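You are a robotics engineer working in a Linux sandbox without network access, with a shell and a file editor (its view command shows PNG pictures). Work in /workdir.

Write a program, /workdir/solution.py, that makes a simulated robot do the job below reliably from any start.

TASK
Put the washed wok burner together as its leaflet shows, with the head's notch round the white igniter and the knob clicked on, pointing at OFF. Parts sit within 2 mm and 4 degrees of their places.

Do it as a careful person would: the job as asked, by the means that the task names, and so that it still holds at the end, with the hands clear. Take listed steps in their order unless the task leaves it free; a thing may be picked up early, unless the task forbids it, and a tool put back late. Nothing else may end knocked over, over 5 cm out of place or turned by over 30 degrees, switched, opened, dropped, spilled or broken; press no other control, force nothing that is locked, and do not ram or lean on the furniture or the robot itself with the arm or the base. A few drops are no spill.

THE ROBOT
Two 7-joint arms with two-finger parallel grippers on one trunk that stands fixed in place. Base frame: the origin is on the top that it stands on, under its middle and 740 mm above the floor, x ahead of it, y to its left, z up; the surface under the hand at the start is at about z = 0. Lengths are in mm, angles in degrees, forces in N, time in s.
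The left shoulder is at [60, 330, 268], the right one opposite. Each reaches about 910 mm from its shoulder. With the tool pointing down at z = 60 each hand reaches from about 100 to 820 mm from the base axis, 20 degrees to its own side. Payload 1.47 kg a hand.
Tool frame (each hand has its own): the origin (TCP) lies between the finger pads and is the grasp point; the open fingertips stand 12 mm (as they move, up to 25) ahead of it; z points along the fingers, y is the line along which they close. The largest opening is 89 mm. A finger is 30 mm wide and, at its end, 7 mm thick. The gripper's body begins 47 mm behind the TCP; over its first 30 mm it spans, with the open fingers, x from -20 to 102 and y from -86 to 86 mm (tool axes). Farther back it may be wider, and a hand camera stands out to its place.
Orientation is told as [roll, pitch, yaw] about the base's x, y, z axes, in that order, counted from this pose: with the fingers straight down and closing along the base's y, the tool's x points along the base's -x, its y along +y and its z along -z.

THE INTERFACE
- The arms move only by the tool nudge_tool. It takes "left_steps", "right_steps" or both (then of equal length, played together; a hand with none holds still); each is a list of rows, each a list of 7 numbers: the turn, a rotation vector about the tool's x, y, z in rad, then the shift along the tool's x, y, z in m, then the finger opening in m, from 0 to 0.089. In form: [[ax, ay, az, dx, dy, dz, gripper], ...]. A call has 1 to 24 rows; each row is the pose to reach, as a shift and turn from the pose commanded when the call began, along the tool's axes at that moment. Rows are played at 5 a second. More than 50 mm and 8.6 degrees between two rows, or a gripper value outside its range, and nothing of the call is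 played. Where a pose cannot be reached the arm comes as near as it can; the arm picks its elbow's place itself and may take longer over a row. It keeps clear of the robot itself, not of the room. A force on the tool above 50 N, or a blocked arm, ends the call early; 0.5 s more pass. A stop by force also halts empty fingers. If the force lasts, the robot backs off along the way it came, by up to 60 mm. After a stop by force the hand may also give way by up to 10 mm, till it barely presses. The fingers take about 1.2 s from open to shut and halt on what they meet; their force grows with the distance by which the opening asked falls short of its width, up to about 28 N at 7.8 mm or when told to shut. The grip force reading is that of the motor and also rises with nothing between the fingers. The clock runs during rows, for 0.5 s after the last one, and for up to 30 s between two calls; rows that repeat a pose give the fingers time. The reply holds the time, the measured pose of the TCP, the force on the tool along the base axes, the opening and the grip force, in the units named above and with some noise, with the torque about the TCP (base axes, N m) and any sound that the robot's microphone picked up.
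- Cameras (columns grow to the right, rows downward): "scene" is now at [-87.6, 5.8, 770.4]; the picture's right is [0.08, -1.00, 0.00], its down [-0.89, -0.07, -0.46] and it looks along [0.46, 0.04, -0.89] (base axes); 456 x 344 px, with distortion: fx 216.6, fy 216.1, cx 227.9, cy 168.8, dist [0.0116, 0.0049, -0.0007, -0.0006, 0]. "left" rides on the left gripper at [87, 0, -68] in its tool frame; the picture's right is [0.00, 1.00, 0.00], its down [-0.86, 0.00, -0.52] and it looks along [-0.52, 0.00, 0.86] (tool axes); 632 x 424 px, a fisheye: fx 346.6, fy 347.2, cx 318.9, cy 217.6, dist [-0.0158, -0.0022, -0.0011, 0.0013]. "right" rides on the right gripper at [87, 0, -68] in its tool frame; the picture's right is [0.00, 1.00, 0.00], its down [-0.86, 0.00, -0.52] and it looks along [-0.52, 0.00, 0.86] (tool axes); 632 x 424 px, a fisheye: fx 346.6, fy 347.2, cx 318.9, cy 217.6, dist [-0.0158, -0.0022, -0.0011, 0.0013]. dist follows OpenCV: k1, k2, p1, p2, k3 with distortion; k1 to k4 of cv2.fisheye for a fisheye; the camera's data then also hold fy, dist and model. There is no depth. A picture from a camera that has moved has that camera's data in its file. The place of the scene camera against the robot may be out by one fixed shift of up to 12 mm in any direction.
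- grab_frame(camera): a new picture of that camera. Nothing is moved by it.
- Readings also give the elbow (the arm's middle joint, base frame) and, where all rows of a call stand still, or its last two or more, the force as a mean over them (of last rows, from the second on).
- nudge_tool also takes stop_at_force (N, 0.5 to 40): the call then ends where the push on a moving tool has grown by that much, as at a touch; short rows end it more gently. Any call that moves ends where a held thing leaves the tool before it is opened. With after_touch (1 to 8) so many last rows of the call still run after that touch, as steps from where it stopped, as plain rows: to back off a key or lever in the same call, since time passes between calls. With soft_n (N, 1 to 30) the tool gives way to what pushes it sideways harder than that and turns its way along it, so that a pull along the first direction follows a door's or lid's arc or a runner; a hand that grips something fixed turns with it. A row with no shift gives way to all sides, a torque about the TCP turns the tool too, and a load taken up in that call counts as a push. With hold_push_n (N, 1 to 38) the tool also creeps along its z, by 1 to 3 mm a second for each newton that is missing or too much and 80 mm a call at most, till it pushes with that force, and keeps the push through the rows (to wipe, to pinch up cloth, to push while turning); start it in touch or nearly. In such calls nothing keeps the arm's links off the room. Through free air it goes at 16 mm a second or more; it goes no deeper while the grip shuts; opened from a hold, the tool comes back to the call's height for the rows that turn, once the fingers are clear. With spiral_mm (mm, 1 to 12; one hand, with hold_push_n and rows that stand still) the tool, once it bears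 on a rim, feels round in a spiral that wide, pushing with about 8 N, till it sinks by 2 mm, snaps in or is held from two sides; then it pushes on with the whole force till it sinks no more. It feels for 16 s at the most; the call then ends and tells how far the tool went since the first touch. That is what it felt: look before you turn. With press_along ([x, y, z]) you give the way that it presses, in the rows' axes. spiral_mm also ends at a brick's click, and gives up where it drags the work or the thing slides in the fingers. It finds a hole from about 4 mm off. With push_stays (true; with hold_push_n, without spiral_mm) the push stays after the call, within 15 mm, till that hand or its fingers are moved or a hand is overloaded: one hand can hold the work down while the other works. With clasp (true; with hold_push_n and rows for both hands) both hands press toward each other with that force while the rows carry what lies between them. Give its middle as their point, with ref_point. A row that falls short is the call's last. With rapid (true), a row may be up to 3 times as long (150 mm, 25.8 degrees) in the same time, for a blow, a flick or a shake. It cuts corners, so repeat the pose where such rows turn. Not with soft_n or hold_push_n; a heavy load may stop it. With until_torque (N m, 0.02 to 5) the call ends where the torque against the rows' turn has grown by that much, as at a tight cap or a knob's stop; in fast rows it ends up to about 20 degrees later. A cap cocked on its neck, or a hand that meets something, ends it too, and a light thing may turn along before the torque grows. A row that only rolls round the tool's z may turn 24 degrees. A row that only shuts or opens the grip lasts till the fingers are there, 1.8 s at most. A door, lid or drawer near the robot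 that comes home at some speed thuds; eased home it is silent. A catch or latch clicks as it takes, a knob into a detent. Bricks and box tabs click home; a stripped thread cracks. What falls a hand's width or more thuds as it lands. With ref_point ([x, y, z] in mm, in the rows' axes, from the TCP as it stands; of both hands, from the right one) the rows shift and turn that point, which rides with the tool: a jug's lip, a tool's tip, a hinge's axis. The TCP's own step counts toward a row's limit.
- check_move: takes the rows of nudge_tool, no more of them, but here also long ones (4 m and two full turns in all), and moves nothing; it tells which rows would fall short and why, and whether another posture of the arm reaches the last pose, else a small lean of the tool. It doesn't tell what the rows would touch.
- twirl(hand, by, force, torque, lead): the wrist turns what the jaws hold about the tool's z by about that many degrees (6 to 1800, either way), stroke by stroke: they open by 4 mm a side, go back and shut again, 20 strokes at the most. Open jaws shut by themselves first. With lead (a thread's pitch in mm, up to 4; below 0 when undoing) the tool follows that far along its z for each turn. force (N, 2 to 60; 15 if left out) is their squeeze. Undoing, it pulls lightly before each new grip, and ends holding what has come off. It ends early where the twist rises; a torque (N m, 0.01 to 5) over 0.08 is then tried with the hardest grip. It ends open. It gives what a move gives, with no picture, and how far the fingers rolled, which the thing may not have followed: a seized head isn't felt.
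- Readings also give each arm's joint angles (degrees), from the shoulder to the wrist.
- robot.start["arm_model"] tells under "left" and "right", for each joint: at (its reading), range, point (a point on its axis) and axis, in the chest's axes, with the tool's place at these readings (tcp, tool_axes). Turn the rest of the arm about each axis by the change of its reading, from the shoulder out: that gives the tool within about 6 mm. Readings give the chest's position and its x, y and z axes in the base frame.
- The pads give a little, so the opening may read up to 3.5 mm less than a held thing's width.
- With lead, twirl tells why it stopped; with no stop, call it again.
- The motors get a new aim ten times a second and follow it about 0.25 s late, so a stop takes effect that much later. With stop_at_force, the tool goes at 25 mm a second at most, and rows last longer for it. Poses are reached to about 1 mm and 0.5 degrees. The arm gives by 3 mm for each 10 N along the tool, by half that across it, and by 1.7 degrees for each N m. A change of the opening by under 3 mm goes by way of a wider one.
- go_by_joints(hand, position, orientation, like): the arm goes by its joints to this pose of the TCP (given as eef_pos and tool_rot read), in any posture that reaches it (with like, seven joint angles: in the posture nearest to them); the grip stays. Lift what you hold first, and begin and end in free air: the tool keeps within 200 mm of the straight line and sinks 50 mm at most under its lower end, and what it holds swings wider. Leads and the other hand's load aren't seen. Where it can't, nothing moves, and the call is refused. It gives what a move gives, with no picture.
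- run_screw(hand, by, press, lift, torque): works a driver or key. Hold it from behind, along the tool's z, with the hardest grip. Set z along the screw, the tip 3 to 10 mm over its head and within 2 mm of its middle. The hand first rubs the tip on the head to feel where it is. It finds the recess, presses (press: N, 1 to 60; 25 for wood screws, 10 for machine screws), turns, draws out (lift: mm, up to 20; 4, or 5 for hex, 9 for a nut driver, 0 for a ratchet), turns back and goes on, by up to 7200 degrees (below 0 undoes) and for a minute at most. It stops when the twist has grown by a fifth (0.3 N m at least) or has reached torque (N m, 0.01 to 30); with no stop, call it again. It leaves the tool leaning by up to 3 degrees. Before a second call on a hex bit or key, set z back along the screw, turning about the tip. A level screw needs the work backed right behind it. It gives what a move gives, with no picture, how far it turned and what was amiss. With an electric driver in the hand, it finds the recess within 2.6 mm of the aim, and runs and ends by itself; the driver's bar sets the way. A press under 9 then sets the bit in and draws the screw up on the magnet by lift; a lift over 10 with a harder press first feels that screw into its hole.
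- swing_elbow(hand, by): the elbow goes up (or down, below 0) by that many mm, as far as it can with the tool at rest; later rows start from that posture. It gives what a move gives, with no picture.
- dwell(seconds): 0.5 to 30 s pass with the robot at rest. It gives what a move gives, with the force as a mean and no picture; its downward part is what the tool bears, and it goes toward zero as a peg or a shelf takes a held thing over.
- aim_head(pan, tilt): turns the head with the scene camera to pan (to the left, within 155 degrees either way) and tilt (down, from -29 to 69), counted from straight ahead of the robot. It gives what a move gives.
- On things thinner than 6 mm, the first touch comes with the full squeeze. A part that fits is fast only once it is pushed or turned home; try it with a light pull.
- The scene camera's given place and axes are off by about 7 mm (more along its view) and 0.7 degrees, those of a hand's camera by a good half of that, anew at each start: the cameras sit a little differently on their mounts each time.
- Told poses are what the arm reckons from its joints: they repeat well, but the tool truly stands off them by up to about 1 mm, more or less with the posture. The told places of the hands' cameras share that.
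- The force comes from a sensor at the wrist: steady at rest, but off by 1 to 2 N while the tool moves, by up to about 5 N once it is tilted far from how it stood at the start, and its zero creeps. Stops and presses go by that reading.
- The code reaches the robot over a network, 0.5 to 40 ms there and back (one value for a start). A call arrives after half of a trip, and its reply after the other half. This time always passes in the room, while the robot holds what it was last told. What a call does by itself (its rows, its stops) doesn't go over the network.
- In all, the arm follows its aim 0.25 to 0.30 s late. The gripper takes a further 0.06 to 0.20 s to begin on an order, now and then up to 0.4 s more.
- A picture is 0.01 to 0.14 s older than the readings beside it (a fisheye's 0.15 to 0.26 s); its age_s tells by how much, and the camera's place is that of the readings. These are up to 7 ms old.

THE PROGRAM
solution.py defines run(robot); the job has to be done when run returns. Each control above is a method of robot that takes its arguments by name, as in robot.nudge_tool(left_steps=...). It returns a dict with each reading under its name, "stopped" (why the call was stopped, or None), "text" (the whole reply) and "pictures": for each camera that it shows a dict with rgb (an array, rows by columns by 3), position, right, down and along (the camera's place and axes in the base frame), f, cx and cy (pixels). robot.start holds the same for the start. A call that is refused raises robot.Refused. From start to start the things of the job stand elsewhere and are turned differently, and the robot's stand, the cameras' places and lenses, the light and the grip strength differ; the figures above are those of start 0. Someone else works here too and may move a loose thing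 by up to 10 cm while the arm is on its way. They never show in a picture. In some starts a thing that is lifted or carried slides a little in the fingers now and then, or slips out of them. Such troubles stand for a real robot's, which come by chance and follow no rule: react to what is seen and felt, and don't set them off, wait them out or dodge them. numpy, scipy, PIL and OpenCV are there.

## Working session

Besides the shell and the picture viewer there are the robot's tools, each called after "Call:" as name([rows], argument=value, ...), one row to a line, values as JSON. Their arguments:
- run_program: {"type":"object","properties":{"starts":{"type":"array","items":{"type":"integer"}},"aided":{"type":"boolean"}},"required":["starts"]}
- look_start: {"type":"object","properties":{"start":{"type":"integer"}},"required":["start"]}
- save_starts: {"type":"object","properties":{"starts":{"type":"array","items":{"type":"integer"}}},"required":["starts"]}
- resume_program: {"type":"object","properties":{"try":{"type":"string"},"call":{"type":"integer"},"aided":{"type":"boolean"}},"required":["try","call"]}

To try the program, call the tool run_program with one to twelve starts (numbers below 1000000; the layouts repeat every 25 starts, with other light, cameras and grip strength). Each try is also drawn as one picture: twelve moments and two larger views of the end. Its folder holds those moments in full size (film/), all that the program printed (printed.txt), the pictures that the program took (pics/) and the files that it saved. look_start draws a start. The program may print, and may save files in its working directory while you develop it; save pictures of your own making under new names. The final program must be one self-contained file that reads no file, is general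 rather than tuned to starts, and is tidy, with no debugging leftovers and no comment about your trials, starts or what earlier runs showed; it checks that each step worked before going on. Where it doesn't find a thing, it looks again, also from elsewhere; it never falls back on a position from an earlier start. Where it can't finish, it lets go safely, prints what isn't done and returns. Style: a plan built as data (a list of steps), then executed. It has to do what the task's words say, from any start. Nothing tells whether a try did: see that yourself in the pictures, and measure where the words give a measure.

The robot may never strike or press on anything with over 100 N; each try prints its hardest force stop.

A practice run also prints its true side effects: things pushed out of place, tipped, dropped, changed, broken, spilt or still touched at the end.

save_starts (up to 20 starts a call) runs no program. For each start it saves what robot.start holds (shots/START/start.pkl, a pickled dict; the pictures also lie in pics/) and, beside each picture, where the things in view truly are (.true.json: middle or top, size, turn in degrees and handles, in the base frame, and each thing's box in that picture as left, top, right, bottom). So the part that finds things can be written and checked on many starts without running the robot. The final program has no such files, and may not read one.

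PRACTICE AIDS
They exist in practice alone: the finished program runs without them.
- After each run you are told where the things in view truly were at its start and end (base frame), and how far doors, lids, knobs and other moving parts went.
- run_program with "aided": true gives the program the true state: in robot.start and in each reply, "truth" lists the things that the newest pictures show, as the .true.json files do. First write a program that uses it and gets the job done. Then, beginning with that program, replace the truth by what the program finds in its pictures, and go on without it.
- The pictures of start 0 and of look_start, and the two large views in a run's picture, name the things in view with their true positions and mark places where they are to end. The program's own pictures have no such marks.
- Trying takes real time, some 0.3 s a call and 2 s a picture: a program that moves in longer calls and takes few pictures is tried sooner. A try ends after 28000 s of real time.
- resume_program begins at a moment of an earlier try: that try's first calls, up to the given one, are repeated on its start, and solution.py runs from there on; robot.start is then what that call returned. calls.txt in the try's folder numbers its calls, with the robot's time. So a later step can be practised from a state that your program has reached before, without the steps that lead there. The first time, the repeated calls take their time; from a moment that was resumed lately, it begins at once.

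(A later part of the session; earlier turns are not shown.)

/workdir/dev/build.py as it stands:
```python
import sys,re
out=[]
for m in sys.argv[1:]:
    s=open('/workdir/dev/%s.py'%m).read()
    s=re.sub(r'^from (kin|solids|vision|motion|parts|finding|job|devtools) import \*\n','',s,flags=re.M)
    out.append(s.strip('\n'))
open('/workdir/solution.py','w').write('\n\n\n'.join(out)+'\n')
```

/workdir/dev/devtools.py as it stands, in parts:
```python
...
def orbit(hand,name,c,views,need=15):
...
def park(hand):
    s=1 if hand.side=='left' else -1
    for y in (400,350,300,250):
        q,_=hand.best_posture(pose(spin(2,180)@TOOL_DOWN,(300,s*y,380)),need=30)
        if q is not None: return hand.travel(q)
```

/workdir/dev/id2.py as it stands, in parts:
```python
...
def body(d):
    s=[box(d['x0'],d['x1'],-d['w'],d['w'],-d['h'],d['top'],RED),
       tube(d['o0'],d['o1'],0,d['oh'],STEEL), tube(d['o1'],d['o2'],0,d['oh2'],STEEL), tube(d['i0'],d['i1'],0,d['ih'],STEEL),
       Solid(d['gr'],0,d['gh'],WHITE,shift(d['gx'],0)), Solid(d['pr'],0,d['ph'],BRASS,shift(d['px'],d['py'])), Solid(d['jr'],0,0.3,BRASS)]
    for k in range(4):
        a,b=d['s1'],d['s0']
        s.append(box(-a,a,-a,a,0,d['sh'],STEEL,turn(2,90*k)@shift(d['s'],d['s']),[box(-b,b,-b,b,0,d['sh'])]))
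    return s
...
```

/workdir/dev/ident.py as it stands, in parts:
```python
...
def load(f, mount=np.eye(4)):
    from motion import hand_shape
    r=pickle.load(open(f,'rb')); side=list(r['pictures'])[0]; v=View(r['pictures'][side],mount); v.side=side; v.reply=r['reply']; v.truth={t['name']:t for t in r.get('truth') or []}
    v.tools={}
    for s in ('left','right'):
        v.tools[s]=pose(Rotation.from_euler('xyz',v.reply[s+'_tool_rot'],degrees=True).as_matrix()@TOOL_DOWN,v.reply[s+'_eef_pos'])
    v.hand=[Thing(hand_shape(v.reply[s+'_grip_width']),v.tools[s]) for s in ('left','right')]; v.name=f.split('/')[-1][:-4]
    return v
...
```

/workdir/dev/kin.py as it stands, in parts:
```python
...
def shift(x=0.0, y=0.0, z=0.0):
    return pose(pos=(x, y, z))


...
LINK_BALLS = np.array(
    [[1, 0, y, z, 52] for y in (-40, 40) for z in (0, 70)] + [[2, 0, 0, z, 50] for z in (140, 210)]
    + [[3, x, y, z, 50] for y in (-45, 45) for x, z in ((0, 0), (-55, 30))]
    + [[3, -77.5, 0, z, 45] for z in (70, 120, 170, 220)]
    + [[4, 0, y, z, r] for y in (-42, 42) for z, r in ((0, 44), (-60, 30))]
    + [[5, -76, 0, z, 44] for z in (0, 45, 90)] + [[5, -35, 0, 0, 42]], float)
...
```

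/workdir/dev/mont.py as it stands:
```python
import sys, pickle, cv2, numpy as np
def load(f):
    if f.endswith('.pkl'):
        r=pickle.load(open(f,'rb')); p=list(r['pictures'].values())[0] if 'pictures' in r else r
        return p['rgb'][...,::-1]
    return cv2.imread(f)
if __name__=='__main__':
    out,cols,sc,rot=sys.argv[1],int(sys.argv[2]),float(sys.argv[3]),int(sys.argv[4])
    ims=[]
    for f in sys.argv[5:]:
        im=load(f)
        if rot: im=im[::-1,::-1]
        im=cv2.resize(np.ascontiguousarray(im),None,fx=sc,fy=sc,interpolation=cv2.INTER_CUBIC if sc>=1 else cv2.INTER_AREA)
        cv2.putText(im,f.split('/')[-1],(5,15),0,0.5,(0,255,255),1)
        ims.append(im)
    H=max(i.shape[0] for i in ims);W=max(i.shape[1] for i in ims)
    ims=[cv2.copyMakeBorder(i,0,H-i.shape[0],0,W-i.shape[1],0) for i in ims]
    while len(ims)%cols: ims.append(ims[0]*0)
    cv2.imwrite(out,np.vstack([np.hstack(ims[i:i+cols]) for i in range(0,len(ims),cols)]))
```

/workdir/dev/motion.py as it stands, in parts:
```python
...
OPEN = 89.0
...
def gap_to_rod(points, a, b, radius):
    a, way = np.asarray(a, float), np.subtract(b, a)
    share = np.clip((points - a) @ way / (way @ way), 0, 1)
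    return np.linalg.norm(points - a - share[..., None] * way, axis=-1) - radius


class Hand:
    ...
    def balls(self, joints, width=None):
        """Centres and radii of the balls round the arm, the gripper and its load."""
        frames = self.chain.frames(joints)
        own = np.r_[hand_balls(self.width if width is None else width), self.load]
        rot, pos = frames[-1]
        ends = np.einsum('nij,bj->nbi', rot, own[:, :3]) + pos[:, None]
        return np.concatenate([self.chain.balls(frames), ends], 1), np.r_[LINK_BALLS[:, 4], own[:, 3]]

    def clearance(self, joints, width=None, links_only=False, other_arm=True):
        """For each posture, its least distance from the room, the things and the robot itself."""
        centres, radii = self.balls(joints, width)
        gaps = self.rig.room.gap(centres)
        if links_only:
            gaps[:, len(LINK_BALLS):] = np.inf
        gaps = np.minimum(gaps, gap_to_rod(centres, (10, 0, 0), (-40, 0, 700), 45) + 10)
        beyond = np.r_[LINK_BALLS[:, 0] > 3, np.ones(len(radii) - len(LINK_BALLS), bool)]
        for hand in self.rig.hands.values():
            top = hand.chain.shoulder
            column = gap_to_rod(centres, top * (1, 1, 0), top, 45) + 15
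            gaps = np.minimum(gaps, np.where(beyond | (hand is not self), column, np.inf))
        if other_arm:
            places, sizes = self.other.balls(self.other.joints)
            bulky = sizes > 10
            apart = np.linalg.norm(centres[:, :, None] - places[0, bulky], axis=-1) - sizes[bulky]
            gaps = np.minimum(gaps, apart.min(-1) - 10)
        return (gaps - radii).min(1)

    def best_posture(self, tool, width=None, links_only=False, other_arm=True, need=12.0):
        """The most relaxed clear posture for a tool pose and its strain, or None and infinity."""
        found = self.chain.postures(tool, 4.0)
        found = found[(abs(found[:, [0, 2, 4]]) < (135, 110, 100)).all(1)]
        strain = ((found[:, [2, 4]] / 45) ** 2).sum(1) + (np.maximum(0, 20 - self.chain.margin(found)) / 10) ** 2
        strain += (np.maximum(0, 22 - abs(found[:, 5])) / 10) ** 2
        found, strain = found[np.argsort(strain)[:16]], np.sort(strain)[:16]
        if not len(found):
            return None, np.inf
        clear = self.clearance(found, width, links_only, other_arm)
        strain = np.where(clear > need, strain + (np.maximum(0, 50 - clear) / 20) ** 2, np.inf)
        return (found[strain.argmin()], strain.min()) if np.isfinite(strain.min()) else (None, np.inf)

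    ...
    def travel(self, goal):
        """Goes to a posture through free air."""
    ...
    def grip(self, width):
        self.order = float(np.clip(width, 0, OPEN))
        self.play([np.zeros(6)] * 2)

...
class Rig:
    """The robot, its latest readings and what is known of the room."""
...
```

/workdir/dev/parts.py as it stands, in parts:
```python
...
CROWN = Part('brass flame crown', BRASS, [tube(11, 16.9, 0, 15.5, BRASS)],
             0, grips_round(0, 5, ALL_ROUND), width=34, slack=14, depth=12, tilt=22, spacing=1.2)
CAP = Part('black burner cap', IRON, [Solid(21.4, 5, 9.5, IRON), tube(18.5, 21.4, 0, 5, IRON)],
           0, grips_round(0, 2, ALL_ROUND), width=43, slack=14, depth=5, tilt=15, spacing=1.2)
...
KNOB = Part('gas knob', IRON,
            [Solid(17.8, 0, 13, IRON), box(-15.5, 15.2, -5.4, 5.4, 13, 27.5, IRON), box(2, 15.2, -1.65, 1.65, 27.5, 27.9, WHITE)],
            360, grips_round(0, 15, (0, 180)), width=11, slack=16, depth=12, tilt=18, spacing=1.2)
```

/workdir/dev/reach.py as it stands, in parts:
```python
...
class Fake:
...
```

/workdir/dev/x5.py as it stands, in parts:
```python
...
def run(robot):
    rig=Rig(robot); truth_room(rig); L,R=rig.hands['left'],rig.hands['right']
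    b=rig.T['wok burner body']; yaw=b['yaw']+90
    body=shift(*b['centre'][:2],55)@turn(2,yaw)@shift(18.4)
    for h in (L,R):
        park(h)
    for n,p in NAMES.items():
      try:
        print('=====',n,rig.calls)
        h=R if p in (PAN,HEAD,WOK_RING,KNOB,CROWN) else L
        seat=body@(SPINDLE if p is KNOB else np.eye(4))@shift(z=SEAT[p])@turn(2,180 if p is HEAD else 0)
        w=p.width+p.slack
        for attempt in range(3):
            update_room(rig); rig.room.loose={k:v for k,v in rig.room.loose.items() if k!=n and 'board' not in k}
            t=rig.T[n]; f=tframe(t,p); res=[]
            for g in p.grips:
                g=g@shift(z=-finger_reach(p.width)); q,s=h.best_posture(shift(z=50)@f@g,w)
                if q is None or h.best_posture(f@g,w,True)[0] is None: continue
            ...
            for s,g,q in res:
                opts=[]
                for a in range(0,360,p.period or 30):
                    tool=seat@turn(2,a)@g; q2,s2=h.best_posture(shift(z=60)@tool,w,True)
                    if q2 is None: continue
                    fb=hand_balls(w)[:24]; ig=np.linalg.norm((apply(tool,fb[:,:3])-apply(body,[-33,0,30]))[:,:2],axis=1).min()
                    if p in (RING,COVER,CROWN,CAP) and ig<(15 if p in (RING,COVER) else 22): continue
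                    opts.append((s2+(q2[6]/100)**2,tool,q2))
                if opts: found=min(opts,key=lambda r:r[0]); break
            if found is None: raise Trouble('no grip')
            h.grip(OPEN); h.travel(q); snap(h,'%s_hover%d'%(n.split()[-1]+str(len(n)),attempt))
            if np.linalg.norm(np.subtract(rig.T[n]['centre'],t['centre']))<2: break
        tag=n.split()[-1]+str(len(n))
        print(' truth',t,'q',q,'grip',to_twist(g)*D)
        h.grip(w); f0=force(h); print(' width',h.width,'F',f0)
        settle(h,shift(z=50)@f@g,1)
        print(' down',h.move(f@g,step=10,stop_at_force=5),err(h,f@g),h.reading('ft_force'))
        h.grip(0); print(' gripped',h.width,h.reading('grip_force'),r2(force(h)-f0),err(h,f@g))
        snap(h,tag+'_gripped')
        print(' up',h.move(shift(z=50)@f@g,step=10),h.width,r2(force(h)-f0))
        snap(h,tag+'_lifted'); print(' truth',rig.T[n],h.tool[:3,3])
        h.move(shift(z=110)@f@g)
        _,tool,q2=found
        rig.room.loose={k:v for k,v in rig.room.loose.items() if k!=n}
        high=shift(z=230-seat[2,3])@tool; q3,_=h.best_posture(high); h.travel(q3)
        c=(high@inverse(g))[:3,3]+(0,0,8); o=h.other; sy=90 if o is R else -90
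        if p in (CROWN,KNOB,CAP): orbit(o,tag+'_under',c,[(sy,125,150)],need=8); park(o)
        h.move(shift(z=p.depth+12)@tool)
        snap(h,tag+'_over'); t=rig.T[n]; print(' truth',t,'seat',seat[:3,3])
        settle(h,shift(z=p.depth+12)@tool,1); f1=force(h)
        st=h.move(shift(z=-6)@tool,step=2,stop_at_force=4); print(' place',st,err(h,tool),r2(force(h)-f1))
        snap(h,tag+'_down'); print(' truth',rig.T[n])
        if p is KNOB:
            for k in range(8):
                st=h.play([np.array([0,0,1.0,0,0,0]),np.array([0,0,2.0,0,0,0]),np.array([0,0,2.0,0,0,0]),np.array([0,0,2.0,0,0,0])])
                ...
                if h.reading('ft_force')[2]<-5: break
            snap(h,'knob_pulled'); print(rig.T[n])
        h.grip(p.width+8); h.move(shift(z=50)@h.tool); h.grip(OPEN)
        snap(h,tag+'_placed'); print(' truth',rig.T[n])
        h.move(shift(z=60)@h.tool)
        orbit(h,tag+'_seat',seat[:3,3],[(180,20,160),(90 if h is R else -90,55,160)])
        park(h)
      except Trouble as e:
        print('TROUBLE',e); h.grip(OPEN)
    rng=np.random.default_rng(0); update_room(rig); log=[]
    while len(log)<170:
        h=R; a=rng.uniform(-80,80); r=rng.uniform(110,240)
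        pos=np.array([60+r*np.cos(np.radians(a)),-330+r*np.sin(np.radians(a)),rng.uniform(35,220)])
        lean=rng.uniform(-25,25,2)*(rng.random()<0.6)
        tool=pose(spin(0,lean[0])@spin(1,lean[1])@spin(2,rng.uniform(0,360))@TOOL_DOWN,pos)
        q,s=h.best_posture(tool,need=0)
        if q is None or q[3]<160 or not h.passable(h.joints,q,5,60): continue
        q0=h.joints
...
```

```bash
cd /workdir && python3 - <<'E'
import sys; sys.path.insert(0,'dev')
from reach import *
rig=Rig(Fake(6)); h=rig.hands['right']
log=pickle.load(open('runs/008_start6/log.pk','rb'))
Q=np.array([l[1] for l in log]); ref=np.array([l[3] is not None for l in log])
C,Rr=h.balls(Q,89); n=len(LINK_BALLS)
link=np.r_[LINK_BALLS[:,0],np.full(len(Rr)-n,7)]
near=np.flatnonzero(link<=2); far=np.flatnonzero(link>=4)
d=np.linalg.norm(C[:,near,None]-C[:,None,far],axis=-1)-Rr[near,None]-Rr[None,far]
top=h.chain.shoulder
col=(gap_to_rod(C[:,far],top*(1,1,0),top,45)-Rr[far])
rows=[]
for i in range(len(Q)):
    a,b=np.unravel_index(d[i].argmin(),d[i].shape)
    rows.append((min(d[i].min(),col[i].min()),d[i].min(),near[a],far[b],link[far[b]],col[i].min(),far[col[i].argmin()],ref[i],np.round(Q[i],1),np.round(log[i][2],1)))
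rows.sort(key=lambda r:r[0])
for r in rows[:85]: print('%.0f | %.0f n%d f%d l%d | col %.0f f%d'%r[:7],'REF' if r[7] else '   ',r[8])
print([ (round(r[0]),r[8]) for r in rows[85:] if r[7]])
print('max q4 ok',np.sort([l[2][3] for l in log if l[3] is None])[-20:], 'q7',np.sort([abs(l[2][6]) for l in log if l[3] is None])[-10:])
E
```

```text
-30 | -30 n2 f52 l7 | col -14 f49 REF [   9.3 -109.5   18.2  174.3   29.4  111.1   37. ]
-25 | -25 n2 f53 l7 | col -13 f49 REF [  -5.8 -109.5   35.2  176.1   36.1  112.7   49. ]
-20 | -20 n0 f47 l7 | col -8 f47 REF [-50.3 -93.3  -7.5 170.4 -15.3  98.  -71. ]
-15 | -15 n2 f54 l7 | col -2 f54 REF [  47.9  -91.8    0.1  169.3   -6.    94.2 -143. ]
-14 | -14 n0 f17 l4 | col 21 f16     [ 58.8 -91.2 -68.1 178.8 -68.1  91.6  57. ]
-13 | -13 n2 f53 l7 | col -0 f49 REF [  -4.3 -111.1   43.6  176.6   44.5  113.5   37. ]
-12 | -12 n0 f50 l7 | col 14 f50 REF [ -27.4 -108.3  -32.6  174.6  -33.8  112.9    1. ]
-11 | -11 n0 f54 l7 | col -6 f54 REF [ 38.9 -67.7  -2.4 167.9   7.4  92.7 153. ]
-10 | -10 n2 f54 l7 | col 9 f54 REF [   3.2  -60.6    0.4  177.2   16.3   86.4 -167. ]
-9 | -9 n0 f17 l4 | col 24 f16     [-28.8 -87.1 -64.8 178.5 -64.8  87.7  49. ]
-9 | -9 n0 f17 l4 | col 27 f16     [  32.4 -111.7  -67.3  177.8  -68.1  112.5   45. ]
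-9 | -9 n0 f17 l4 | col 24 f16     [  15.6 -111.8  -64.   178.6  -64.5  112.4   65. ]
-8 | -5 n2 f49 l7 | col -8 f49 REF [ 64.3 -82.9   0.6 166.6   0.6  96.4  93. ]
-7 | 17 n0 f49 l7 | col -7 f49 REF [ -3.2 -88.6   0.5 177.9   0.5  90.7  89. ]
-5 | -5 n2 f54 l7 | col 4 f54 REF [ 44.2 -76.9  14.9 165.4  14.5  91.  157. ]
-5 | -5 n0 f17 l4 | col 25 f16     [  91.2  -84.2  -60.3  178.8  -60.2   84.8 -119. ]
-4 | 1 n0 f47 l7 | col -4 f47 REF [-14.1 -82.2  -1.3 167.4  -1.3  94.8 -87. ]
-4 | -4 n0 f49 l7 | col 1 f49 REF [ 47.5 -93.5   0.4 166.7   1.   95.2  73. ]
-3 | -3 n0 f17 l4 | col 27 f16     [ 49.9 -59.1 -61.2 178.3 -60.3  59.9  13. ]
-3 | -3 n2 f49 l7 | col 21 f54 REF [ -43.1 -104.7    5.1  175.7   19.9   97.2  109. ]
-2 | -2 n2 f14 l4 | col 26 f14 REF [ -5.7 -44.7  57.9 178.8  57.   45.3  53. ]
1 | 3 n2 f47 l7 | col 1 f47 REF [  20.9  -60.8   -2.   162.9    6.2   97.9 -103. ]
1 | 1 n0 f54 l7 | col 15 f54 REF [   0.2  -73.6  -17.8  165.6  -17.1   87.4 -159. ]
1 | 1 n0 f47 l7 | col 4 f47 REF [   7.3  -64.5   -2.8  165.5    2.6   94.8 -107. ]
2 | 4 n0 f47 l7 | col 2 f47 REF [ 96.5 -79.1  -0.3 167.8 -12.2  95.6 -59. ]
3 | 3 n2 f14 l4 | col 27 f14 REF [ -15.7  -83.8   53.5  178.9   53.4   84.4 -171. ]
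5 | 54 n2 f16 l4 | col 5 f47 REF [ 19.4 -45.   -3.4 177.  -10.1  71.5 -71. ]
5 | 5 n0 f54 l7 | col 13 f54 REF [ 19.  -75.9   1.6 173.7   1.6  82.2 157. ]
6 | 6 n0 f54 l7 | col 7 f54 REF [ -1.6 -67.6   2.6 171.8  13.6  91.1 129. ]
6 | 6 n0 f16 l4 | col 30 f16     [  21.   -53.7  -51.2  178.8  -50.5   54.5 -123. ]
7 | 21 n0 f51 l7 | col 7 f47 REF [-15.2 -85.7 -11.7 179.  -11.7  86.7 -67. ]
8 | 8 n0 f16 l4 | col 30 f16     [ 12.9 -95.4 -49.3 178.8 -49.4  96.2  57. ]
8 | 8 n0 f16 l4 | col 28 f16     [-35.5 -75.7 -43.7 178.4 -57.4  66.2 133. ]
9 | 9 n2 f14 l4 | col 30 f14 REF [ -29.5 -113.3   48.4  178.8   48.8  114.1  -27. ]
9 | 9 n2 f14 l4 | col 31 f14 REF [-32.3 -69.4  48.3 178.9  48.   70.2  53. ]
10 | 10 n2 f14 l4 | col 29 f14 REF [ 34.  -49.   42.2 178.5  55.   37.9 105. ]
11 | 11 n0 f49 l7 | col 29 f49     [-46.2 -84.2 -19.8 174.2 -19.7  89.6  81. ]
11 | 11 n0 f49 l7 | col 34 f49     [-48.4 -81.3 -15.2 163.  -17.   90.7 101. ]
12 | 12 n2 f14 l4 | col 32 f14 REF [   0.6  -36.    45.9  179.    44.9   36.7 -119. ]
13 | 13 n2 f54 l7 | col 33 f14 REF [ -29.8 -110.1   40.9  177.9   52.7  109.7  169. ]
13 | 22 n2 f14 l4 | col 13 f54 REF [-17.5 -83.7  38.5 178.8  38.4  84.7 133. ]
16 | 16 n0 f16 l4 | col 28 f16     [ 18.2 -87.6 -32.  178.4 -56.9  88.7  85. ]
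17 | 17 n2 f47 l7 | col 38 f47     [ 40.2 -65.2  -3.9 163.7   3.8  95.  -51. ]
19 | 19 n2 f14 l4 | col 35 f14 REF [ 18.1 -58.8  41.  178.8  40.6  59.7 -59. ]
20 | 59 n2 f54 l7 | col 20 f54     [  31.9  -30.8   -2.4  174.6    4.6   61.2 -167. ]
20 | 20 n2 f25 l7 | col 38 f25     [ 63.9 -82.9   0.6 161.1   0.6 101.8 -27. ]
23 | 23 n0 f49 l7 | col 26 f49 REF [ 56.1 -87.2  -0.1 170.1  -1.5  84.7  85. ]
23 | 23 n0 f16 l4 | col 38 f16     [ 99.3 -59.  -38.2 178.5 -37.7  60.1  77. ]
24 | 24 n0 f16 l4 | col 37 f16     [  5.5 -42.  -34.2 178.4 -41.5  40.   45. ]
25 | 28 n2 f54 l7 | col 25 f54     [  43.5  -68.1    0.5  175.6    0.5   72.5 -167. ]
25 | 25 n0 f16 l4 | col 39 f16     [  45.3  -40.8  -37.1  178.5  -36.1   42.  -139. ]
27 | 51 n2 f52 l7 | col 27 f34     [ 48.7 -51.3   0.7 171.4  13.   83.5  37. ]
28 | 28 n2 f16 l4 | col 42 f16     [ 30.2 -32.4   6.2 177.5 -39.5  35.3  53. ]
28 | 28 n0 f54 l7 | col 31 f54     [ 69.6 -67.8   5.7 163.2   5.3  84.5 157. ]
29 | 29 n2 f47 l7 | col 30 f47     [ 13.4 -72.3   1.7 169.1   1.6  83.2 -87. ]
32 | 32 n0 f52 l7 | col 39 f52 REF [ 39.6 -87.1   1.6 175.5   1.6  91.6   9. ]
32 | 32 n2 f49 l7 | col 33 f49     [ 45.9 -70.8  -1.  160.1  -1.   90.7  97. ]
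32 | 32 n0 f48 l7 | col 56 f52     [  7.  -71.    6.6 162.  -10.5  97.   45. ]
33 | 33 n0 f49 l7 | col 50 f52     [-14.2 -78.1   0.9 164.3   0.9  93.8  33. ]
33 | 33 n2 f47 l7 | col 42 f47     [ 20.  -66.1   5.3 164.8  -8.9  91.1 -39. ]
33 | 33 n0 f16 l4 | col 43 f16     [-26.4 -72.2 -30.7 178.6 -30.5  73.4  17. ]
34 | 34 n0 f49 l7 | col 40 f49     [ 54.7 -71.7   0.3 169.1   7.5  87.   45. ]
34 | 35 n0 f49 l7 | col 34 f49     [ 57.9 -75.   -4.2 163.7   5.3  86.6  77. ]
36 | 36 n0 f54 l7 | col 42 f54     [  50.   -64.5  -13.6  162.5  -12.4   81.6 -155. ]
36 | 39 n0 f53 l7 | col 36 f49     [ 34.  -76.7  -7.9 179.   -7.8  77.8  69. ]
36 | 36 n2 f49 l7 | col 38 f54     [-13.8 -61.6   1.5 170.5  18.6  85.  117. ]
37 | 37 n0 f49 l7 | col 59 f49     [-51.7 -66.3 -15.4 161.9 -14.1  83.9  89. ]
37 | 37 n2 f16 l4 | col 48 f16     [-21.6 -48.7  -0.9 177.3 -31.3  66.2 -11. ]
38 | 61 n0 f14 l4 | col 38 f49     [-38.6 -52.3   2.1 176.3   4.4  68.2  65. ]
38 | 38 n2 f14 l4 | col 44 f14     [ 31.4 -49.8  26.  178.9  25.6  50.7  85. ]
38 | 38 n0 f16 l4 | col 40 f16     [ 44.1 -49.5 -19.5 178.9 -31.9  44.7 -75. ]
39 | 39 n0 f16 l4 | col 42 f16     [ 51.5 -46.1 -19.8 178.8 -30.3  42.4 -71. ]
39 | 39 n0 f52 l7 | col 61 f52     [-44.1 -78.8 -13.5 166.4 -13.2  92.   33. ]
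40 | 40 n2 f16 l4 | col 54 f16     [-40.8 -38.3   3.5 176.5 -29.1  50.6 -47. ]
40 | 40 n0 f52 l7 | col 49 f52     [ -4.3 -83.7  -0.8 176.7  -0.8  87.   13. ]
41 | 41 n0 f14 l4 | col 53 f14     [-72.7 -42.3   0.5 177.1  26.4  41.4 153. ]
41 | 41 n2 f51 l7 | col 50 f50     [ 10.7 -83.5   1.8 178.6   1.8  84.9 -15. ]
41 | 41 n0 f49 l7 | col 56 f52     [ 11.8 -68.4  -1.7 166.4   2.   89.3  33. ]
43 | 43 n2 f54 l7 | col 60 f54     [ -22.2  -69.3   -7.2  160.9    9.8   85.3 -155. ]
43 | 43 n2 f16 l4 | col 55 f16     [ 65.4 -53.8  -0.6 178.5 -12.9  63.1  61. ]
43 | 43 n0 f14 l4 | col 55 f14     [ 61.3 -45.5   0.4 178.9   9.6  57.5 -59. ]
46 | 46 n2 f47 l7 | col 64 f50     [-35.6 -64.1  -1.9 170.   14.7  84.6 -51. ]
46 | 46 n0 f49 l7 | col 53 f49     [ -9.5 -73.8   1.6 173.7   1.5  80.1  49. ]
47 | 47 n2 f54 l7 | col 56 f54     [-19.7 -40.9  35.2 160.7   1.9  80.1 157. ]
48 | 48 n2 f49 l7 | col 55 f49     [ 38.1 -64.5   1.7 162.3   1.6  82.1 101. ]
[]
max q4 ok [178.4 178.5 178.5 178.5 178.6 178.7 178.8 178.8 178.8 178.8 178.9 179.  179.  179.  179.  179.  179.1 179.1 179.1 179.5] q7 [157.  162.2 163.5 163.6 164.3 164.9 165.5 166.3 167.5 168.2]
```

```bash
cd /workdir && python3 - <<'E'
s=open('dev/motion.py').read()
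s=s.replace("""        if other_arm:
""","""        inner, outer = np.flatnonzero(LINK_BALLS[:, 0] < 3), np.flatnonzero(beyond)
        folded = np.linalg.norm(centres[:, outer, None] - centres[:, None, inner], axis=-1) - radii[inner]
        gaps[:, outer] = np.minimum(gaps[:, outer], folded.min(-1) - 5)
        if other_arm:
""")
s=s.replace("column = gap_to_rod(centres, top * (1, 1, 0), top, 45) + 15","column = gap_to_rod(centres, top * (1, 1, 0), top, 45)")
s=s.replace("found = found[(abs(found[:, [0, 2, 4]]) < (135, 110, 100)).all(1)]","found = found[(abs(found[:, [0, 2, 4, 6]]) < (135, 110, 100, 164)).all(1)]")
open('dev/motion.py','w').write(s)
s=open('dev/x5.py').read()
s=s[:s.index("    rng=np.random.default_rng(0); update_room")]
s=s.replace("high=shift(z=230-seat[2,3])@tool; q3,_=h.best_posture(high); h.travel(q3)","high=shift(z=(200 if p in (CROWN,KNOB,CAP) else 140)-seat[2,3])@tool; q3,_=h.best_posture(high); h.travel(q3)")
s=s.replace("if opts: found=min(opts,key=lambda r:r[0]); break","if opts and min(o[0] for o in opts)<3: found=min(opts,key=lambda r:r[0]); break")
s=s.replace("orbit(o,tag+'_under',c,[(sy,125,150)],need=8); park(o)","orbit(o,tag+'_under',c,[(sy,118,170)],need=15); park(o)")
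s=s.replace("print('TROUBLE',e); h.grip(OPEN)","print('TROUBLE',e); return")
s=s.replace("""        park(h)
    for n,p""","""        park(h)
    for h in (L,R):
        orbit(h,'body',body[:3,3],[(0,10,230),(90,25,190),(180,10,200),(-90,25,190)])
        sg=1 if h is L else -1
        orbit(h,'survey',np.array([330,body[1,3]+sg*250,0]),[(180,0,420)]); orbit(h,'survey2',np.array([330,body[1,3]+sg*450,0]),[(sg*90,15,420)]); park(h)
    for n,p""")
open('dev/x5.py','w').write(s)
E
python3 dev/build.py kin solids vision motion parts devtools x5 && python3 -c "import solution"
```

```text
(no output)
```

Call:
run_program(starts=[6], aided=true)

```text
start 6: the program ran to its end; ended at 481 s after 404 calls; force stops 0; side effects: none; picture: runs/009_start6/film.png
truly, at the start (base frame, mm): wok burner body middle [344.0, 44.0, 44.0], turned -88.0 degrees; drip pan middle [362.0, -201.0, 17.0], turned 101.0 degrees; burner head middle [202.0, -149.0, 26.0], turned 91.0 degrees; large brass flame ring middle [198.0, 513.0, 16.0], turned 109.0 degrees; black ring cover middle [227.0, 375.0, 14.0], turned 80.0 degrees; small brass flame crown middle [148.0, 170.0, 8.0], turned 27.0 degrees; small black burner cap middle [386.0, 225.0, 14.0], turned -173.0 degrees; square iron grate middle [489.0, 436.0, 32.0], turned 46.0 degrees; iron wok ring middle [318.0, -454.0, 24.0], turned -110.0 degrees; gas knob middle [219.0, -315.0, 23.0], turned 49.0 degrees; wok burner leaflet middle [640.0, 52.0, 133.0], turned -89.0 degrees; grate board middle [340.0, 365.0, 5.0], turned -97.0 degrees; burner board middle [338.0, -292.0, 5.0], turned -94.0 degrees
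truly, at the end (base frame, mm): wok burner body middle [344.0, 44.0, 44.0], turned -88.0 degrees; drip pan middle [362.0, 45.0, 63.0], turned 121.0 degrees; burner head middle [361.0, 44.0, 72.0], turned -91.0 degrees; large brass flame ring middle [361.0, 43.0, 84.0], turned 4.0 degrees; black ring cover middle [360.0, 42.0, 89.0], turned 92.0 degrees; small brass flame crown middle [361.0, 43.0, 85.0], turned -117.0 degrees; small black burner cap middle [363.0, 44.0, 95.0], turned -117.0 degrees; square iron grate middle [363.0, 44.0, 83.0], turned 2.0 degrees; iron wok ring middle [362.0, 45.0, 118.0], turned 2.0 degrees; gas knob middle [219.0, -315.0, 23.0], turned 49.0 degrees; grate board middle [340.0, 365.0, 5.0], turned -97.0 degrees; burner board middle [338.0, -292.0, 5.0], turned -94.0 degrees
-0.16, -0.28, 0.4]
odd {'name': 'pink napkin', 'centre': [404.0, -771.0, 18.0], 'corners': [[365.0, -864.0, 28.0], [437.0, -890.0, 38.0], [443.0, -655.0, 19.0], [416.0, -665.0, 9.0]], 'top_z': 58.0, 'own_corners': [[443.0, -655.0, 19.0], [419.0, -714.0, 1.0], [437.0, -890.0, 38.0], [366.0, -768.0, 1.0]], 'lies_open': 0.28}
odd {'name': 'yellow napkin', 'centre': [175.0, -736.0, 17.0], 'corners': [[69.0, -771.0, 1.0], [200.0, -829.0, 16.0], [298.0, -707.0, 4.0], [108.0, -654.0, 1.0]], 'top_z': 51.0, 'own_corners': [[108.0, -654.0, 1.0], [69.0, -771.0, 1.0], [187.0, -821.0, 1.0], [298.0, -707.0, 4.0]], 'lies_open': 0.36}
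 up None 6.8 [-0.3, -0.1, -2.8, 0.13, -0.16, 0.0]
odd {'name': 'pink napkin', 'centre': [404.0, -771.0, 18.0], 'corners': [[365.0, -864.0, 28.0], [437.0, -890.0, 38.0], [443.0, -655.0, 19.0], [416.0, -665.0, 9.0]], 'top_z': 58.0, 'own_corners': [[443.0, -655.0, 19.0], [419.0, -714.0, 1.0], [437.0, -890.0, 38.0], [366.0, -768.0, 1.0]], 'lies_open': 0.28}
odd {'name': 'yellow napkin', 'centre': [175.0, -736.0, 17.0], 'corners': [[69.0, -771.0, 1.0], [200.0, -829.0, 16.0], [298.0, -707.0, 4.0], [108.0, -654.0, 1.0]], 'top_z': 51.0, 'own_corners': [[108.0, -654.0, 1.0], [69.0, -771.0, 1.0], [187.0, -821.0, 1.0], [298.0, -707.0, 4.0]], 'lies_open': 0.36}
 truth {'name': 'iron wok ring', 'centre': [317.0, -453.0, 73.0], 'size': [130.0, 130.0, 30.0], 'yaw': -111.0, 'tilt': 1, 'foot_top_z': [56.0, 89.0]} [ 363.1 -412.9   86.5]
 truth {'name': 'iron wok ring', 'centre': [362.0, 44.0, 135.0], 'size': [130.0, 130.0, 30.0], 'yaw': 1.0, 'tilt': 1, 'foot_top_z': [119.0, 151.0]} seat [362.4  44.6 102.5]
   settle [-0.41, 0.6, -0.42, -0.04, -0.09, -0.1]
   settle end [-0.71, 0.4, 0.18, 0.09, 0.18, 0.4]
 place stopped in row 9 (right hand): the force on the tool changed by as much as was asked; the commanded pose now lies on the row's line, as far along as the tool got [-0.51, 0.1, 6.08, -0.09, -0.18, 0.0] [0.2, 0.5, 0.6, -0.05, 0.0, 0.02]
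 truth {'name': 'iron wok ring', 'centre': [362.0, 44.0, 124.0], 'size': [130.0, 130.0, 30.0], 'yaw': 1.0, 'tilt': 1, 'foot_top_z': [108.0, 140.0]}
 truth {'name': 'iron wok ring', 'centre': [362.0, 45.0, 118.0], 'size': [130.0, 130.0, 30.0], 'yaw': 2.0, 'tilt': 0, 'foot_top_z': [103.0, 133.0]}
ring13_seat 0 0 legs 1 t 2.0 [ 36.1  -0.2 -36.2   0.2   0.6  -0.3  -0.3] [0.1 0.3 0.1 0.2 0.1 0.1]
ring13_seat 1 0 legs 1 t 1.8 [-0.9 -0.1  0.9  0.   0.4  0.1  0.1] [ 0.2 -0.  -0.2 -0.  -0.2  0.4]
===== gas knob 327
TROUBLE no grip
```

```bash
cd /workdir; cut -c1-330 runs/009_start6/printed.txt | grep -v -e '^body' -e settle | sed "s/the force on the tool changed.*tool got//; s/'size': \[[^]]*\], //; s/'name': //"
```

```text
survey 0 0 legs 2 t 3.8 [-0.4 -0.2  0.2  0.1  0.1 -0.1 -0.2] [-0.2 -0.3  0.   0.1  0.2 -0. ]
survey2 0 0 legs 2 t 4.1 [ 0.5  0.  -0.5 -0.  -0.2  0.  -0.1] [-0.7  0.3 -0.2 -0.   0.   0.3]
survey 0 0 legs 2 t 3.0 [-1.3 -0.4  0.7  0.1  1.  -0.1 -0.7] [-0.6  0.5  0.2 -0.   0.   0.3]
survey2 0 0 legs 2 t 4.3 [-0.7  0.2  0.5 -0.1  0.4  0.1 -0.5] [-0.4  0.2  0.3  0.1  0.1 -0.1]
===== drip pan 38
 truth {'drip pan', 'centre': [362.0, -201.0, 17.0], 'yaw': 101.0, 'tilt': 0, 'foot_top_z': [9.0, 24.0]} q [ 32.9 -11.7   2.9 155.5   1.   36.1   9. ] grip [  70.3   18.8   28.5  142.8 -109.6    0. ]
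 width 17.6 F [ 0.   0.1 -0.2 -0.   0.   0. ]
 down None [-0.39, -0.83, -0.52, 0.18, 0.09, -0.4] [0.3 0.4 0.6]
 gripped 4.3 25.9 [-0.1, -0.2, 0.4, 0.0, -0.03, -0.01] [-0.39, -0.83, -0.72, 0.18, 0.09, -0.4]
 up None 4.3 [0.0, -0.4, -0.7, 0.11, 0.02, 0.0]
 truth {'drip pan', 'centre': [361.0, -201.0, 67.0], 'yaw': 100.0, 'tilt': 0, 'foot_top_z': [59.0, 75.0]} [ 330.  -135.5   88.2]
 truth {'drip pan', 'centre': [362.0, 44.0, 80.0], 'yaw': 121.0, 'tilt': 1, 'foot_top_z': [71.0, 89.0]} seat [362.4  44.6  55. ]
 place stopped in row 13 (right hand):  [0.45, 1.11, -0.02, 0.06, 0.21, -0.2] [0.3, -0.4, 0.6, -0.02, 0.02, 0.01]
 truth {'drip pan', 'centre': [362.0, 45.0, 63.0], 'yaw': 121.0, 'tilt': 0, 'foot_top_z': [55.0, 70.0]}
 truth {'drip pan', 'centre': [362.0, 45.0, 63.0], 'yaw': 121.0, 'tilt': 0, 'foot_top_z': [55.0, 70.0]}
pan8_seat 0 0 legs 1 t 1.6 [-2.6 -0.   2.6 -0.  -0.2  0.1  0.2] [ 0.1 -0.1  0.2  0.   0.  -0. ]
pan8_seat 1 0 legs 2 t 3.0 [ 4.2  0.1 -4.2  0.   0.  -0.  -0.1] [-0.5  0.3 -0.2  0.  -0.2  0. ]
===== burner head 73
 truth {'burner head', 'centre': [202.0, -149.0, 26.0], 'yaw': 91.0, 'tilt': 0, 'foot_top_z': [9.0, 43.0]} q [ 52.  -41.3  -0.2 172.8  -0.2  48.6  21. ] grip [  0.    0.   48.5 173.9  46.6   0. ]
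 width 36.5 F [-0.4  0.   0.   0.  -0.1  0. ]
 down None [0.4, -0.2, 0.71, -0.15, -0.33, 0.4] [-0.2 -0.1  0.4]
 gripped 19.7 28.4 [0.2, 0.2, 0.2, 0.0, 0.0, 0.0] [0.4, -0.2, 0.81, -0.07, -0.27, 0.4]
 up None 19.7 [0.1, 0.1, -1.7, -0.03, 0.01, 0.0]
 truth {'burner head', 'centre': [202.0, -149.0, 75.0], 'yaw': 90.0, 'tilt': 0, 'foot_top_z': [57.0, 92.0]} [ 201.4 -149.3  106.7]
 truth {'burner head', 'centre': [361.0, 44.0, 98.0], 'yaw': -90.0, 'tilt': 1, 'foot_top_z': [80.0, 117.0]} seat [362.4  44.6  55. ]
 place stopped in row 16 (right hand):  [0.11, 0.16, 3.71, -0.05, 0.08, -0.2] [0.4, 0.3, 0.7, -0.01, 0.03, 0.0]
 truth {'burner head', 'centre': [361.0, 44.0, 72.0], 'yaw': -90.0, 'tilt': 1, 'foot_top_z': [54.0, 91.0]}
 truth {'burner head', 'centre': [361.0, 45.0, 72.0], 'yaw': -90.0, 'tilt': 0, 'foot_top_z': [55.0, 89.0]}
head11_seat 0 0 legs 2 t 5.8 [-10.3   0.1  10.4  -0.1  -1.2   0.2   0.9] [ 0.7 -0.2 -0.6  0.   0.  -0. ]
head11_seat 1 0 legs 2 t 2.9 [ 3.6  0.2 -3.7 -0.1 -0.1  0.2 -0.2] [ 0.2 -0.2 -0.1 -0.2 -0.2 -0. ]
===== large brass flame ring 110
 truth {'large brass flame ring', 'centre': [198.0, 513.0, 16.0], 'yaw': 109.0, 'tilt': 0, 'foot_top_z': [9.0, 22.0]} q [-43.8 -31.8  -0.7 170.6  -0.6  41.1  35. ] grip [-20.7 -35.9  31.7 173.9 -46.6   0. ]
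 width 23.2 F [-0.1 -0.3 -0.3  0.1  0.   0. ]
 down None [0.46, 0.42, -0.19, -0.16, -0.28, -0.2] [-0.2 -0.1 -0.5]
 gripped 11.1 28.0 [0.0, 0.3, -0.7, -0.06, 0.01, -0.03] [0.46, 0.42, -0.19, -0.16, -0.28, -0.2]
 up None 11.1 [0.4, 0.2, -2.2, -0.05, -0.02, -0.01]
 truth {'large brass flame ring', 'centre': [199.0, 513.0, 61.0], 'yaw': 110.0, 'tilt': 4, 'foot_top_z': [51.0, 71.0]} [238.2 504.7  91.2]
 truth {'large brass flame ring', 'centre': [364.0, 44.0, 96.0], 'yaw': 4.0, 'tilt': 4, 'foot_top_z': [86.0, 107.0]} seat [362.4  44.6  77. ]
 place stopped in row 10 (left hand):  [-0.21, -0.2, 4.51, 0.04, -0.14, 0.0] [0.3, 0.7, 0.0, -0.08, 0.07, 0.0]
 truth {'large brass flame ring', 'centre': [362.0, 44.0, 86.0], 'yaw': 4.0, 'tilt': 1, 'foot_top_z': [79.0, 93.0]}
 truth {'large brass flame ring', 'centre': [362.0, 43.0, 84.0], 'yaw': 4.0, 'tilt': 0, 'foot_top_z': [77.0, 90.0]}
ring22_seat 0 0 legs 1 t 1.5 [-0.7  0.1  0.7 -0.2  0.1  0.1 -0.1] [ 0.3  0.1 -0.2  0.1 -0.1  0. ]
ring22_seat 1 0 legs 1 t 1.7 [ 0.3 -0.2 -0.3  0.2 -0.2 -0.3  0.3] [ 0.4  0.4 -0.3 -0.3  0.  -0.3]
===== black ring cover 145
 truth {'black ring cover', 'centre': [227.0, 375.0, 14.0], 'yaw': 80.0, 'tilt': 0, 'foot_top_z': [9.0, 19.0]} q [-17.9 -43.   -1.6 177.3  -1.5  45.8 -73. ] grip [  30.5  -30.5   29.    68.9 -166.3   -0. ]
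 width 28.4 F [-0.2 -0.1 -0.8  0.  -0.   0. ]
 down None [0.11, -0.18, 0.61, -0.3, -0.09, 0.3] [ 0.1 -0.4 -0.5]
 gripped 15.9 27.5 [0.1, -0.1, 0.4, 0.02, 0.01, 0.01] [0.11, -0.18, 0.61, -0.3, -0.09, 0.3]
 up None 15.9 [0.2, 0.0, -1.2, 0.03, -0.01, 0.0]
 truth {'black ring cover', 'centre': [227.0, 374.0, 63.0], 'yaw': 81.0, 'tilt': 0, 'foot_top_z': [58.0, 68.0]} [262.4 399.3  87.8]
 truth {'black ring cover', 'centre': [362.0, 45.0, 100.0], 'yaw': 92.0, 'tilt': 3, 'foot_top_z': [91.0, 110.0]} seat [362.4  44.6  84.5]
 place stopped in row 10 (left hand):  [0.55, -0.44, 2.81, -0.22, 0.2, 0.0] [-0.4, -0.2, 1.2, -0.01, 0.05, 0.02]
 truth {'black ring cover', 'centre': [362.0, 44.0, 89.0], 'yaw': 92.0, 'tilt': 0, 'foot_top_z': [84.0, 94.0]}
 truth {'black ring cover', 'centre': [360.0, 42.0, 89.0], 'yaw': 92.0, 'tilt': 0, 'foot_top_z': [84.0, 94.0]}
cover16_seat 0 0 legs 1 t 1.8 [-0.4  0.1  0.3 -0.1  0.3 -0.2 -0.2] [ 0.4  0.7  0.4 -0.2 -0.1 -0.1]
cover16_seat 1 0 legs 1 t 1.6 [-2.5  0.4  2.5 -0.2  1.5  0.5 -0.7] [-0.9  0.1  0.3  0.  -0.1 -0.3]
===== small brass flame crown 179
 truth {'small brass flame crown', 'centre': [148.0, 170.0, 8.0], 'yaw': 27.0, 'tilt': 0, 'foot_top_z': [0.0, 16.0]} q [ 80.1  18.9  -0.1 119.    0.   42.1 -67. ] grip [  0.    0.   29.4  90.  155.9   0. ]
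 width 48.1 F [-0.2 -0.5  0.1  0.1 -0.   0. ]
 down None [0.5, -0.9, 0.28, 0.0, -0.36, -0.4] [-0.2 -0.3  0.5]
 gripped 34.0 27.9 [0.1, 0.3, 0.5, -0.03, 0.02, 0.0] [0.5, -0.9, 0.18, 0.0, -0.36, -0.4]
 up None 34.0 [-0.1, 0.4, -0.5, -0.06, -0.01, -0.01]
 truth {'small brass flame crown', 'centre': [147.0, 171.0, 58.0], 'yaw': 28.0, 'tilt': 1, 'foot_top_z': [49.0, 66.0]} [148.2 170.6  79.5]
crown23_under 0 0 legs 2 t 3.2 [ 2.  -0.1 -2.1 -0.  -0.   0.3  0.1] [ 0.1 -0.2  0.1  0.1 -0.1 -0.2]
 truth {'small brass flame crown', 'centre': [364.0, 45.0, 109.0], 'yaw': -118.0, 'tilt': 0, 'foot_top_z': [101.0, 117.0]} seat [362.4  44.6  77. ]
 place stopped in row 8 (right hand):  [-0.59, -0.24, 11.78, -0.2, -0.11, 0.2] [-0.4, -0.6, 0.7, 0.03, 0.05, 0.0]
 truth {'small brass flame crown', 'centre': [363.0, 44.0, 97.0], 'yaw': -117.0, 'tilt': 0, 'foot_top_z': [88.0, 105.0]}
 truth {'small brass flame crown', 'centre': [361.0, 43.0, 85.0], 'yaw': -117.0, 'tilt': 0, 'foot_top_z': [77.0, 93.0]}
crown23_seat 0 0 legs 1 t 1.0 [-1.8 -0.   1.8 -0.1 -0.1  0.1  0. ] [ 0.1 -0.1 -0.5  0.   0.  -0.1]
crown23_seat 1 0 legs 2 t 2.6 [-3.1  0.   3.   0.1  0.7  0.2 -0.4] [ 0.3 -0.  -0.5  0.1 -0.2  0.3]
===== small black burner cap 220
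 truth {'small black burner cap', 'centre': [386.0, 225.0, 14.0], 'yaw': -173.0, 'tilt': 0, 'foot_top_z': [9.0, 20.0]} q [ 23.2  -9.2  -5.5 153.8  -1.5  35.4 -49. ] grip [  0.    0.   25.6 109.6 142.8   0. ]
 width 56.7 F [-0.4 -0.5 -0.6  0.1 -0.1  0. ]
 down None [-0.5, 0.1, -0.16, 0.04, -0.09, 0.1] [-0.1 -0.5 -0.1]
 gripped 42.9 27.4 [0.2, 0.1, 0.7, -0.02, 0.03, 0.01] [-0.2, 0.1, -0.06, -0.06, 0.41, -0.3]
 up None 42.9 [0.0, 0.1, -0.5, -0.02, 0.0, -0.01]
 truth {'small black burner cap', 'centre': [386.0, 224.0, 64.0], 'yaw': -173.0, 'tilt': 1, 'foot_top_z': [59.0, 70.0]} [385.5 224.6  84.5]
cap22_under 0 no free way for the right arm
 truth {'small black burner cap', 'centre': [364.0, 44.0, 110.0], 'yaw': -118.0, 'tilt': 1, 'foot_top_z': [104.0, 115.0]} seat [362.4  44.6  87.5]
 place stopped in row 9 (left hand):  [0.31, -0.94, 4.64, 0.05, -0.22, -0.2] [-0.1, -0.1, 0.2, 0.01, -0.03, 0.0]
 truth {'small black burner cap', 'centre': [364.0, 43.0, 98.0], 'yaw': -118.0, 'tilt': 3, 'foot_top_z': [91.0, 104.0]}
 truth {'small black burner cap', 'centre': [363.0, 44.0, 95.0], 'yaw': -117.0, 'tilt': 9, 'foot_top_z': [84.0, 105.0]}
cap22_seat 0 0 legs 1 t 1.0 [ 0.5  0.  -0.7 -0.1 -0.1 -0.  -0.2] [ 1.  -0.4 -0.1 -0.1 -0.   0.1]
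cap22_seat 1 0 legs 1 t 1.6 [-2.2  0.3  2.  -0.2  1.   0.7 -0.5] [ 0.   0.  -0.1  0.1 -0.  -0.3]
===== square iron grate 255
 truth {'square iron grate', 'centre': [489.0, 436.0, 32.0], 'yaw': 46.0, 'tilt': 3, 'foot_top_z': [0.0, 64.0]} q [-10.5  12.4  -7.2 121.1   2.1  46.6  27. ] grip [ 58.    0.   62.8 180.   -0.    0. ]
 width 24.0 F [-0.3 -0.6 -0.5  0.1 -0.1  0. ]
 down None [0.21, 0.48, -0.27, -0.07, 0.21, 0.1] [-0.1 -0.7 -0.5]
 gripped 8.1 27.6 [0.0, 0.4, 0.5, 0.03, -0.04, -0.12] [0.21, 0.48, -0.37, -0.07, 0.21, -0.0]
 up None 8.1 [-0.2, 0.4, -4.3, 0.13, -0.21, 0.01]
 truth {'square iron grate', 'centre': [489.0, 436.0, 79.0], 'yaw': 46.0, 'tilt': 0, 'foot_top_z': [51.0, 107.0]} [529.1 477.5 117.5]
 truth {'square iron grate', 'centre': [362.0, 45.0, 97.0], 'yaw': 2.0, 'tilt': 0, 'foot_top_z': [70.0, 125.0]} seat [362.4  44.6  55. ]
 place stopped in row 10 (left hand):  [0.55, -0.57, 3.73, -0.11, 0.2, 0.1] [0.0, -0.3, 1.1, 0.06, 0.16, 0.02]
 truth {'square iron grate', 'centre': [363.0, 44.0, 83.0], 'yaw': 2.0, 'tilt': 0, 'foot_top_z': [55.0, 110.0]}
 truth {'square iron grate', 'centre': [363.0, 44.0, 83.0], 'yaw': 2.0, 'tilt': 0, 'foot_top_z': [55.0, 110.0]}
grate17_seat 0 0 legs 2 t 3.0 [-2.5  0.1  2.4 -0.2  0.4  0.3 -0.2] [ 0.4 -0.4 -0.5  0.1 -0.  -0.2]
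grate17_seat 1 0 legs 2 t 3.0 [-3.7  0.2  3.6 -0.1  1.   0.8 -0.7] [ 0.3  0.  -0.7  0.  -0.  -0.1]
===== iron wok ring 292
odd {'pink napkin', 'centre': [404.0, -771.0, 18.0], 'corners': [[365.0, -864.0, 28.0], [437.0, -890.0, 38.0], [443.0, -655.0, 19.0], [416.0, -665.0, 9.0]], 'top_z': 58.0, 'own_corners': [[443.0, -655.0, 19.0], [419.0, -714.0, 1.0], [437.0, -890.0, 38.0], [366.0, -768.0, 1.0]], 'lies_open': 0.28}
odd {'yellow napkin', 'centre': [175.0, -736.0, 17.0], 'corners': [[69.0, -771.0, 1.0], [200.0, -829.0, 16.0], [298.0, -707.0, 4.0], [108.0, -654.0, 1.0]], 'top_z': 51.0, 'own_corners': [[108.0, -654.0, 1.0], [69.0, -771.0, 1.0], [187.0, -821.0, 1.0], [298.0, -707.0, 4.0]], 'lies_open': 0.36}
 truth {'iron wok ring', 'centre': [318.0, -454.0, 24.0], 'yaw': -110.0, 'tilt': 0, 'foot_top_z': [9.0, 39.0]} q [-14.5 -15.   -0.9 159.   -0.4  35.9  33. ] grip [-54.3  28.9  27.2 154.3  92.7   0. ]
 width 20.5 F [-0.2 -0.1  0.5  0.  -0.  -0. ]
 down None [-0.9, -0.05, -0.82, -0.16, -0.28, 0.3] [-0.4  0.1  0.3]
 gripped 6.8 27.8 [0.1, 0.2, 0.1, -0.07, -0.07, 0.06] [-0.6, -0.05, -0.12, -0.16, -0.28, 0.4]
odd {'pink napkin', 'centre': [404.0, -771.0, 18.0], 'corners': [[365.0, -864.0, 28.0], [437.0, -890.0, 38.0], [443.0, -655.0, 19.0], [416.0, -665.0, 9.0]], 'top_z': 58.0, 'own_corners': [[443.0, -655.0, 19.0], [419.0, -714.0, 1.0], [437.0, -890.0, 38.0], [366.0, -768.0, 1.0]], 'lies_open': 0.28}
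odd {'yellow napkin', 'centre': [175.0, -736.0, 17.0], 'corners': [[69.0, -771.0, 1.0], [200.0, -829.0, 16.0], [298.0, -707.0, 4.0], [108.0, -654.0, 1.0]], 'top_z': 51.0, 'own_corners': [[108.0, -654.0, 1.0], [69.0, -771.0, 1.0], [187.0, -821.0, 1.0], [298.0, -707.0, 4.0]], 'lies_open': 0.36}
 up None 6.8 [-0.3, -0.1, -2.8, 0.13, -0.16, 0.0]
odd {'pink napkin', 'centre': [404.0, -771.0, 18.0], 'corners': [[365.0, -864.0, 28.0], [437.0, -890.0, 38.0], [443.0, -655.0, 19.0], [416.0, -665.0, 9.0]], 'top_z': 58.0, 'own_corners': [[443.0, -655.0, 19.0], [419.0, -714.0, 1.0], [437.0, -890.0, 38.0], [366.0, -768.0, 1.0]], 'lies_open': 0.28}
odd {'yellow napkin', 'centre': [175.0, -736.0, 17.0], 'corners': [[69.0, -771.0, 1.0], [200.0, -829.0, 16.0], [298.0, -707.0, 4.0], [108.0, -654.0, 1.0]], 'top_z': 51.0, 'own_corners': [[108.0, -654.0, 1.0], [69.0, -771.0, 1.0], [187.0, -821.0, 1.0], [298.0, -707.0, 4.0]], 'lies_open': 0.36}
 truth {'iron wok ring', 'centre': [317.0, -453.0, 73.0], 'yaw': -111.0, 'tilt': 1, 'foot_top_z': [56.0, 89.0]} [ 363.1 -412.9   86.5]
 truth {'iron wok ring', 'centre': [362.0, 44.0, 135.0], 'yaw': 1.0, 'tilt': 1, 'foot_top_z': [119.0, 151.0]} seat [362.4  44.6 102.5]
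 place stopped in row 9 (right hand):  [-0.51, 0.1, 6.08, -0.09, -0.18, 0.0] [0.2, 0.5, 0.6, -0.05, 0.0, 0.02]
 truth {'iron wok ring', 'centre': [362.0, 44.0, 124.0], 'yaw': 1.0, 'tilt': 1, 'foot_top_z': [108.0, 140.0]}
 truth {'iron wok ring', 'centre': [362.0, 45.0, 118.0], 'yaw': 2.0, 'tilt': 0, 'foot_top_z': [103.0, 133.0]}
ring13_seat 0 0 legs 1 t 2.0 [ 36.1  -0.2 -36.2   0.2   0.6  -0.3  -0.3] [0.1 0.3 0.1 0.2 0.1 0.1]
ring13_seat 1 0 legs 1 t 1.8 [-0.9 -0.1  0.9  0.   0.4  0.1  0.1] [ 0.2 -0.  -0.2 -0.  -0.2  0.4]
===== gas knob 327
TROUBLE no grip
```

```bash
cd /workdir/runs/009_start6 && python3 /workdir/dev/mont.py /workdir/pics/m.png 3 0.82 1 pan8_over.pkl head11_over.pkl ring22_over.pkl cover16_over.pkl cover16_down.pkl crown23_over.pkl cap22_over.pkl grate17_over.pkl ring13_over.pkl; python3 /workdir/dev/mont.py /workdir/pics/m2.png 2 1.0 1 survey_l_0.pkl survey_r_0.pkl survey2_l_0.pkl survey2_r_0.pkl
```

```text
(no output)
```

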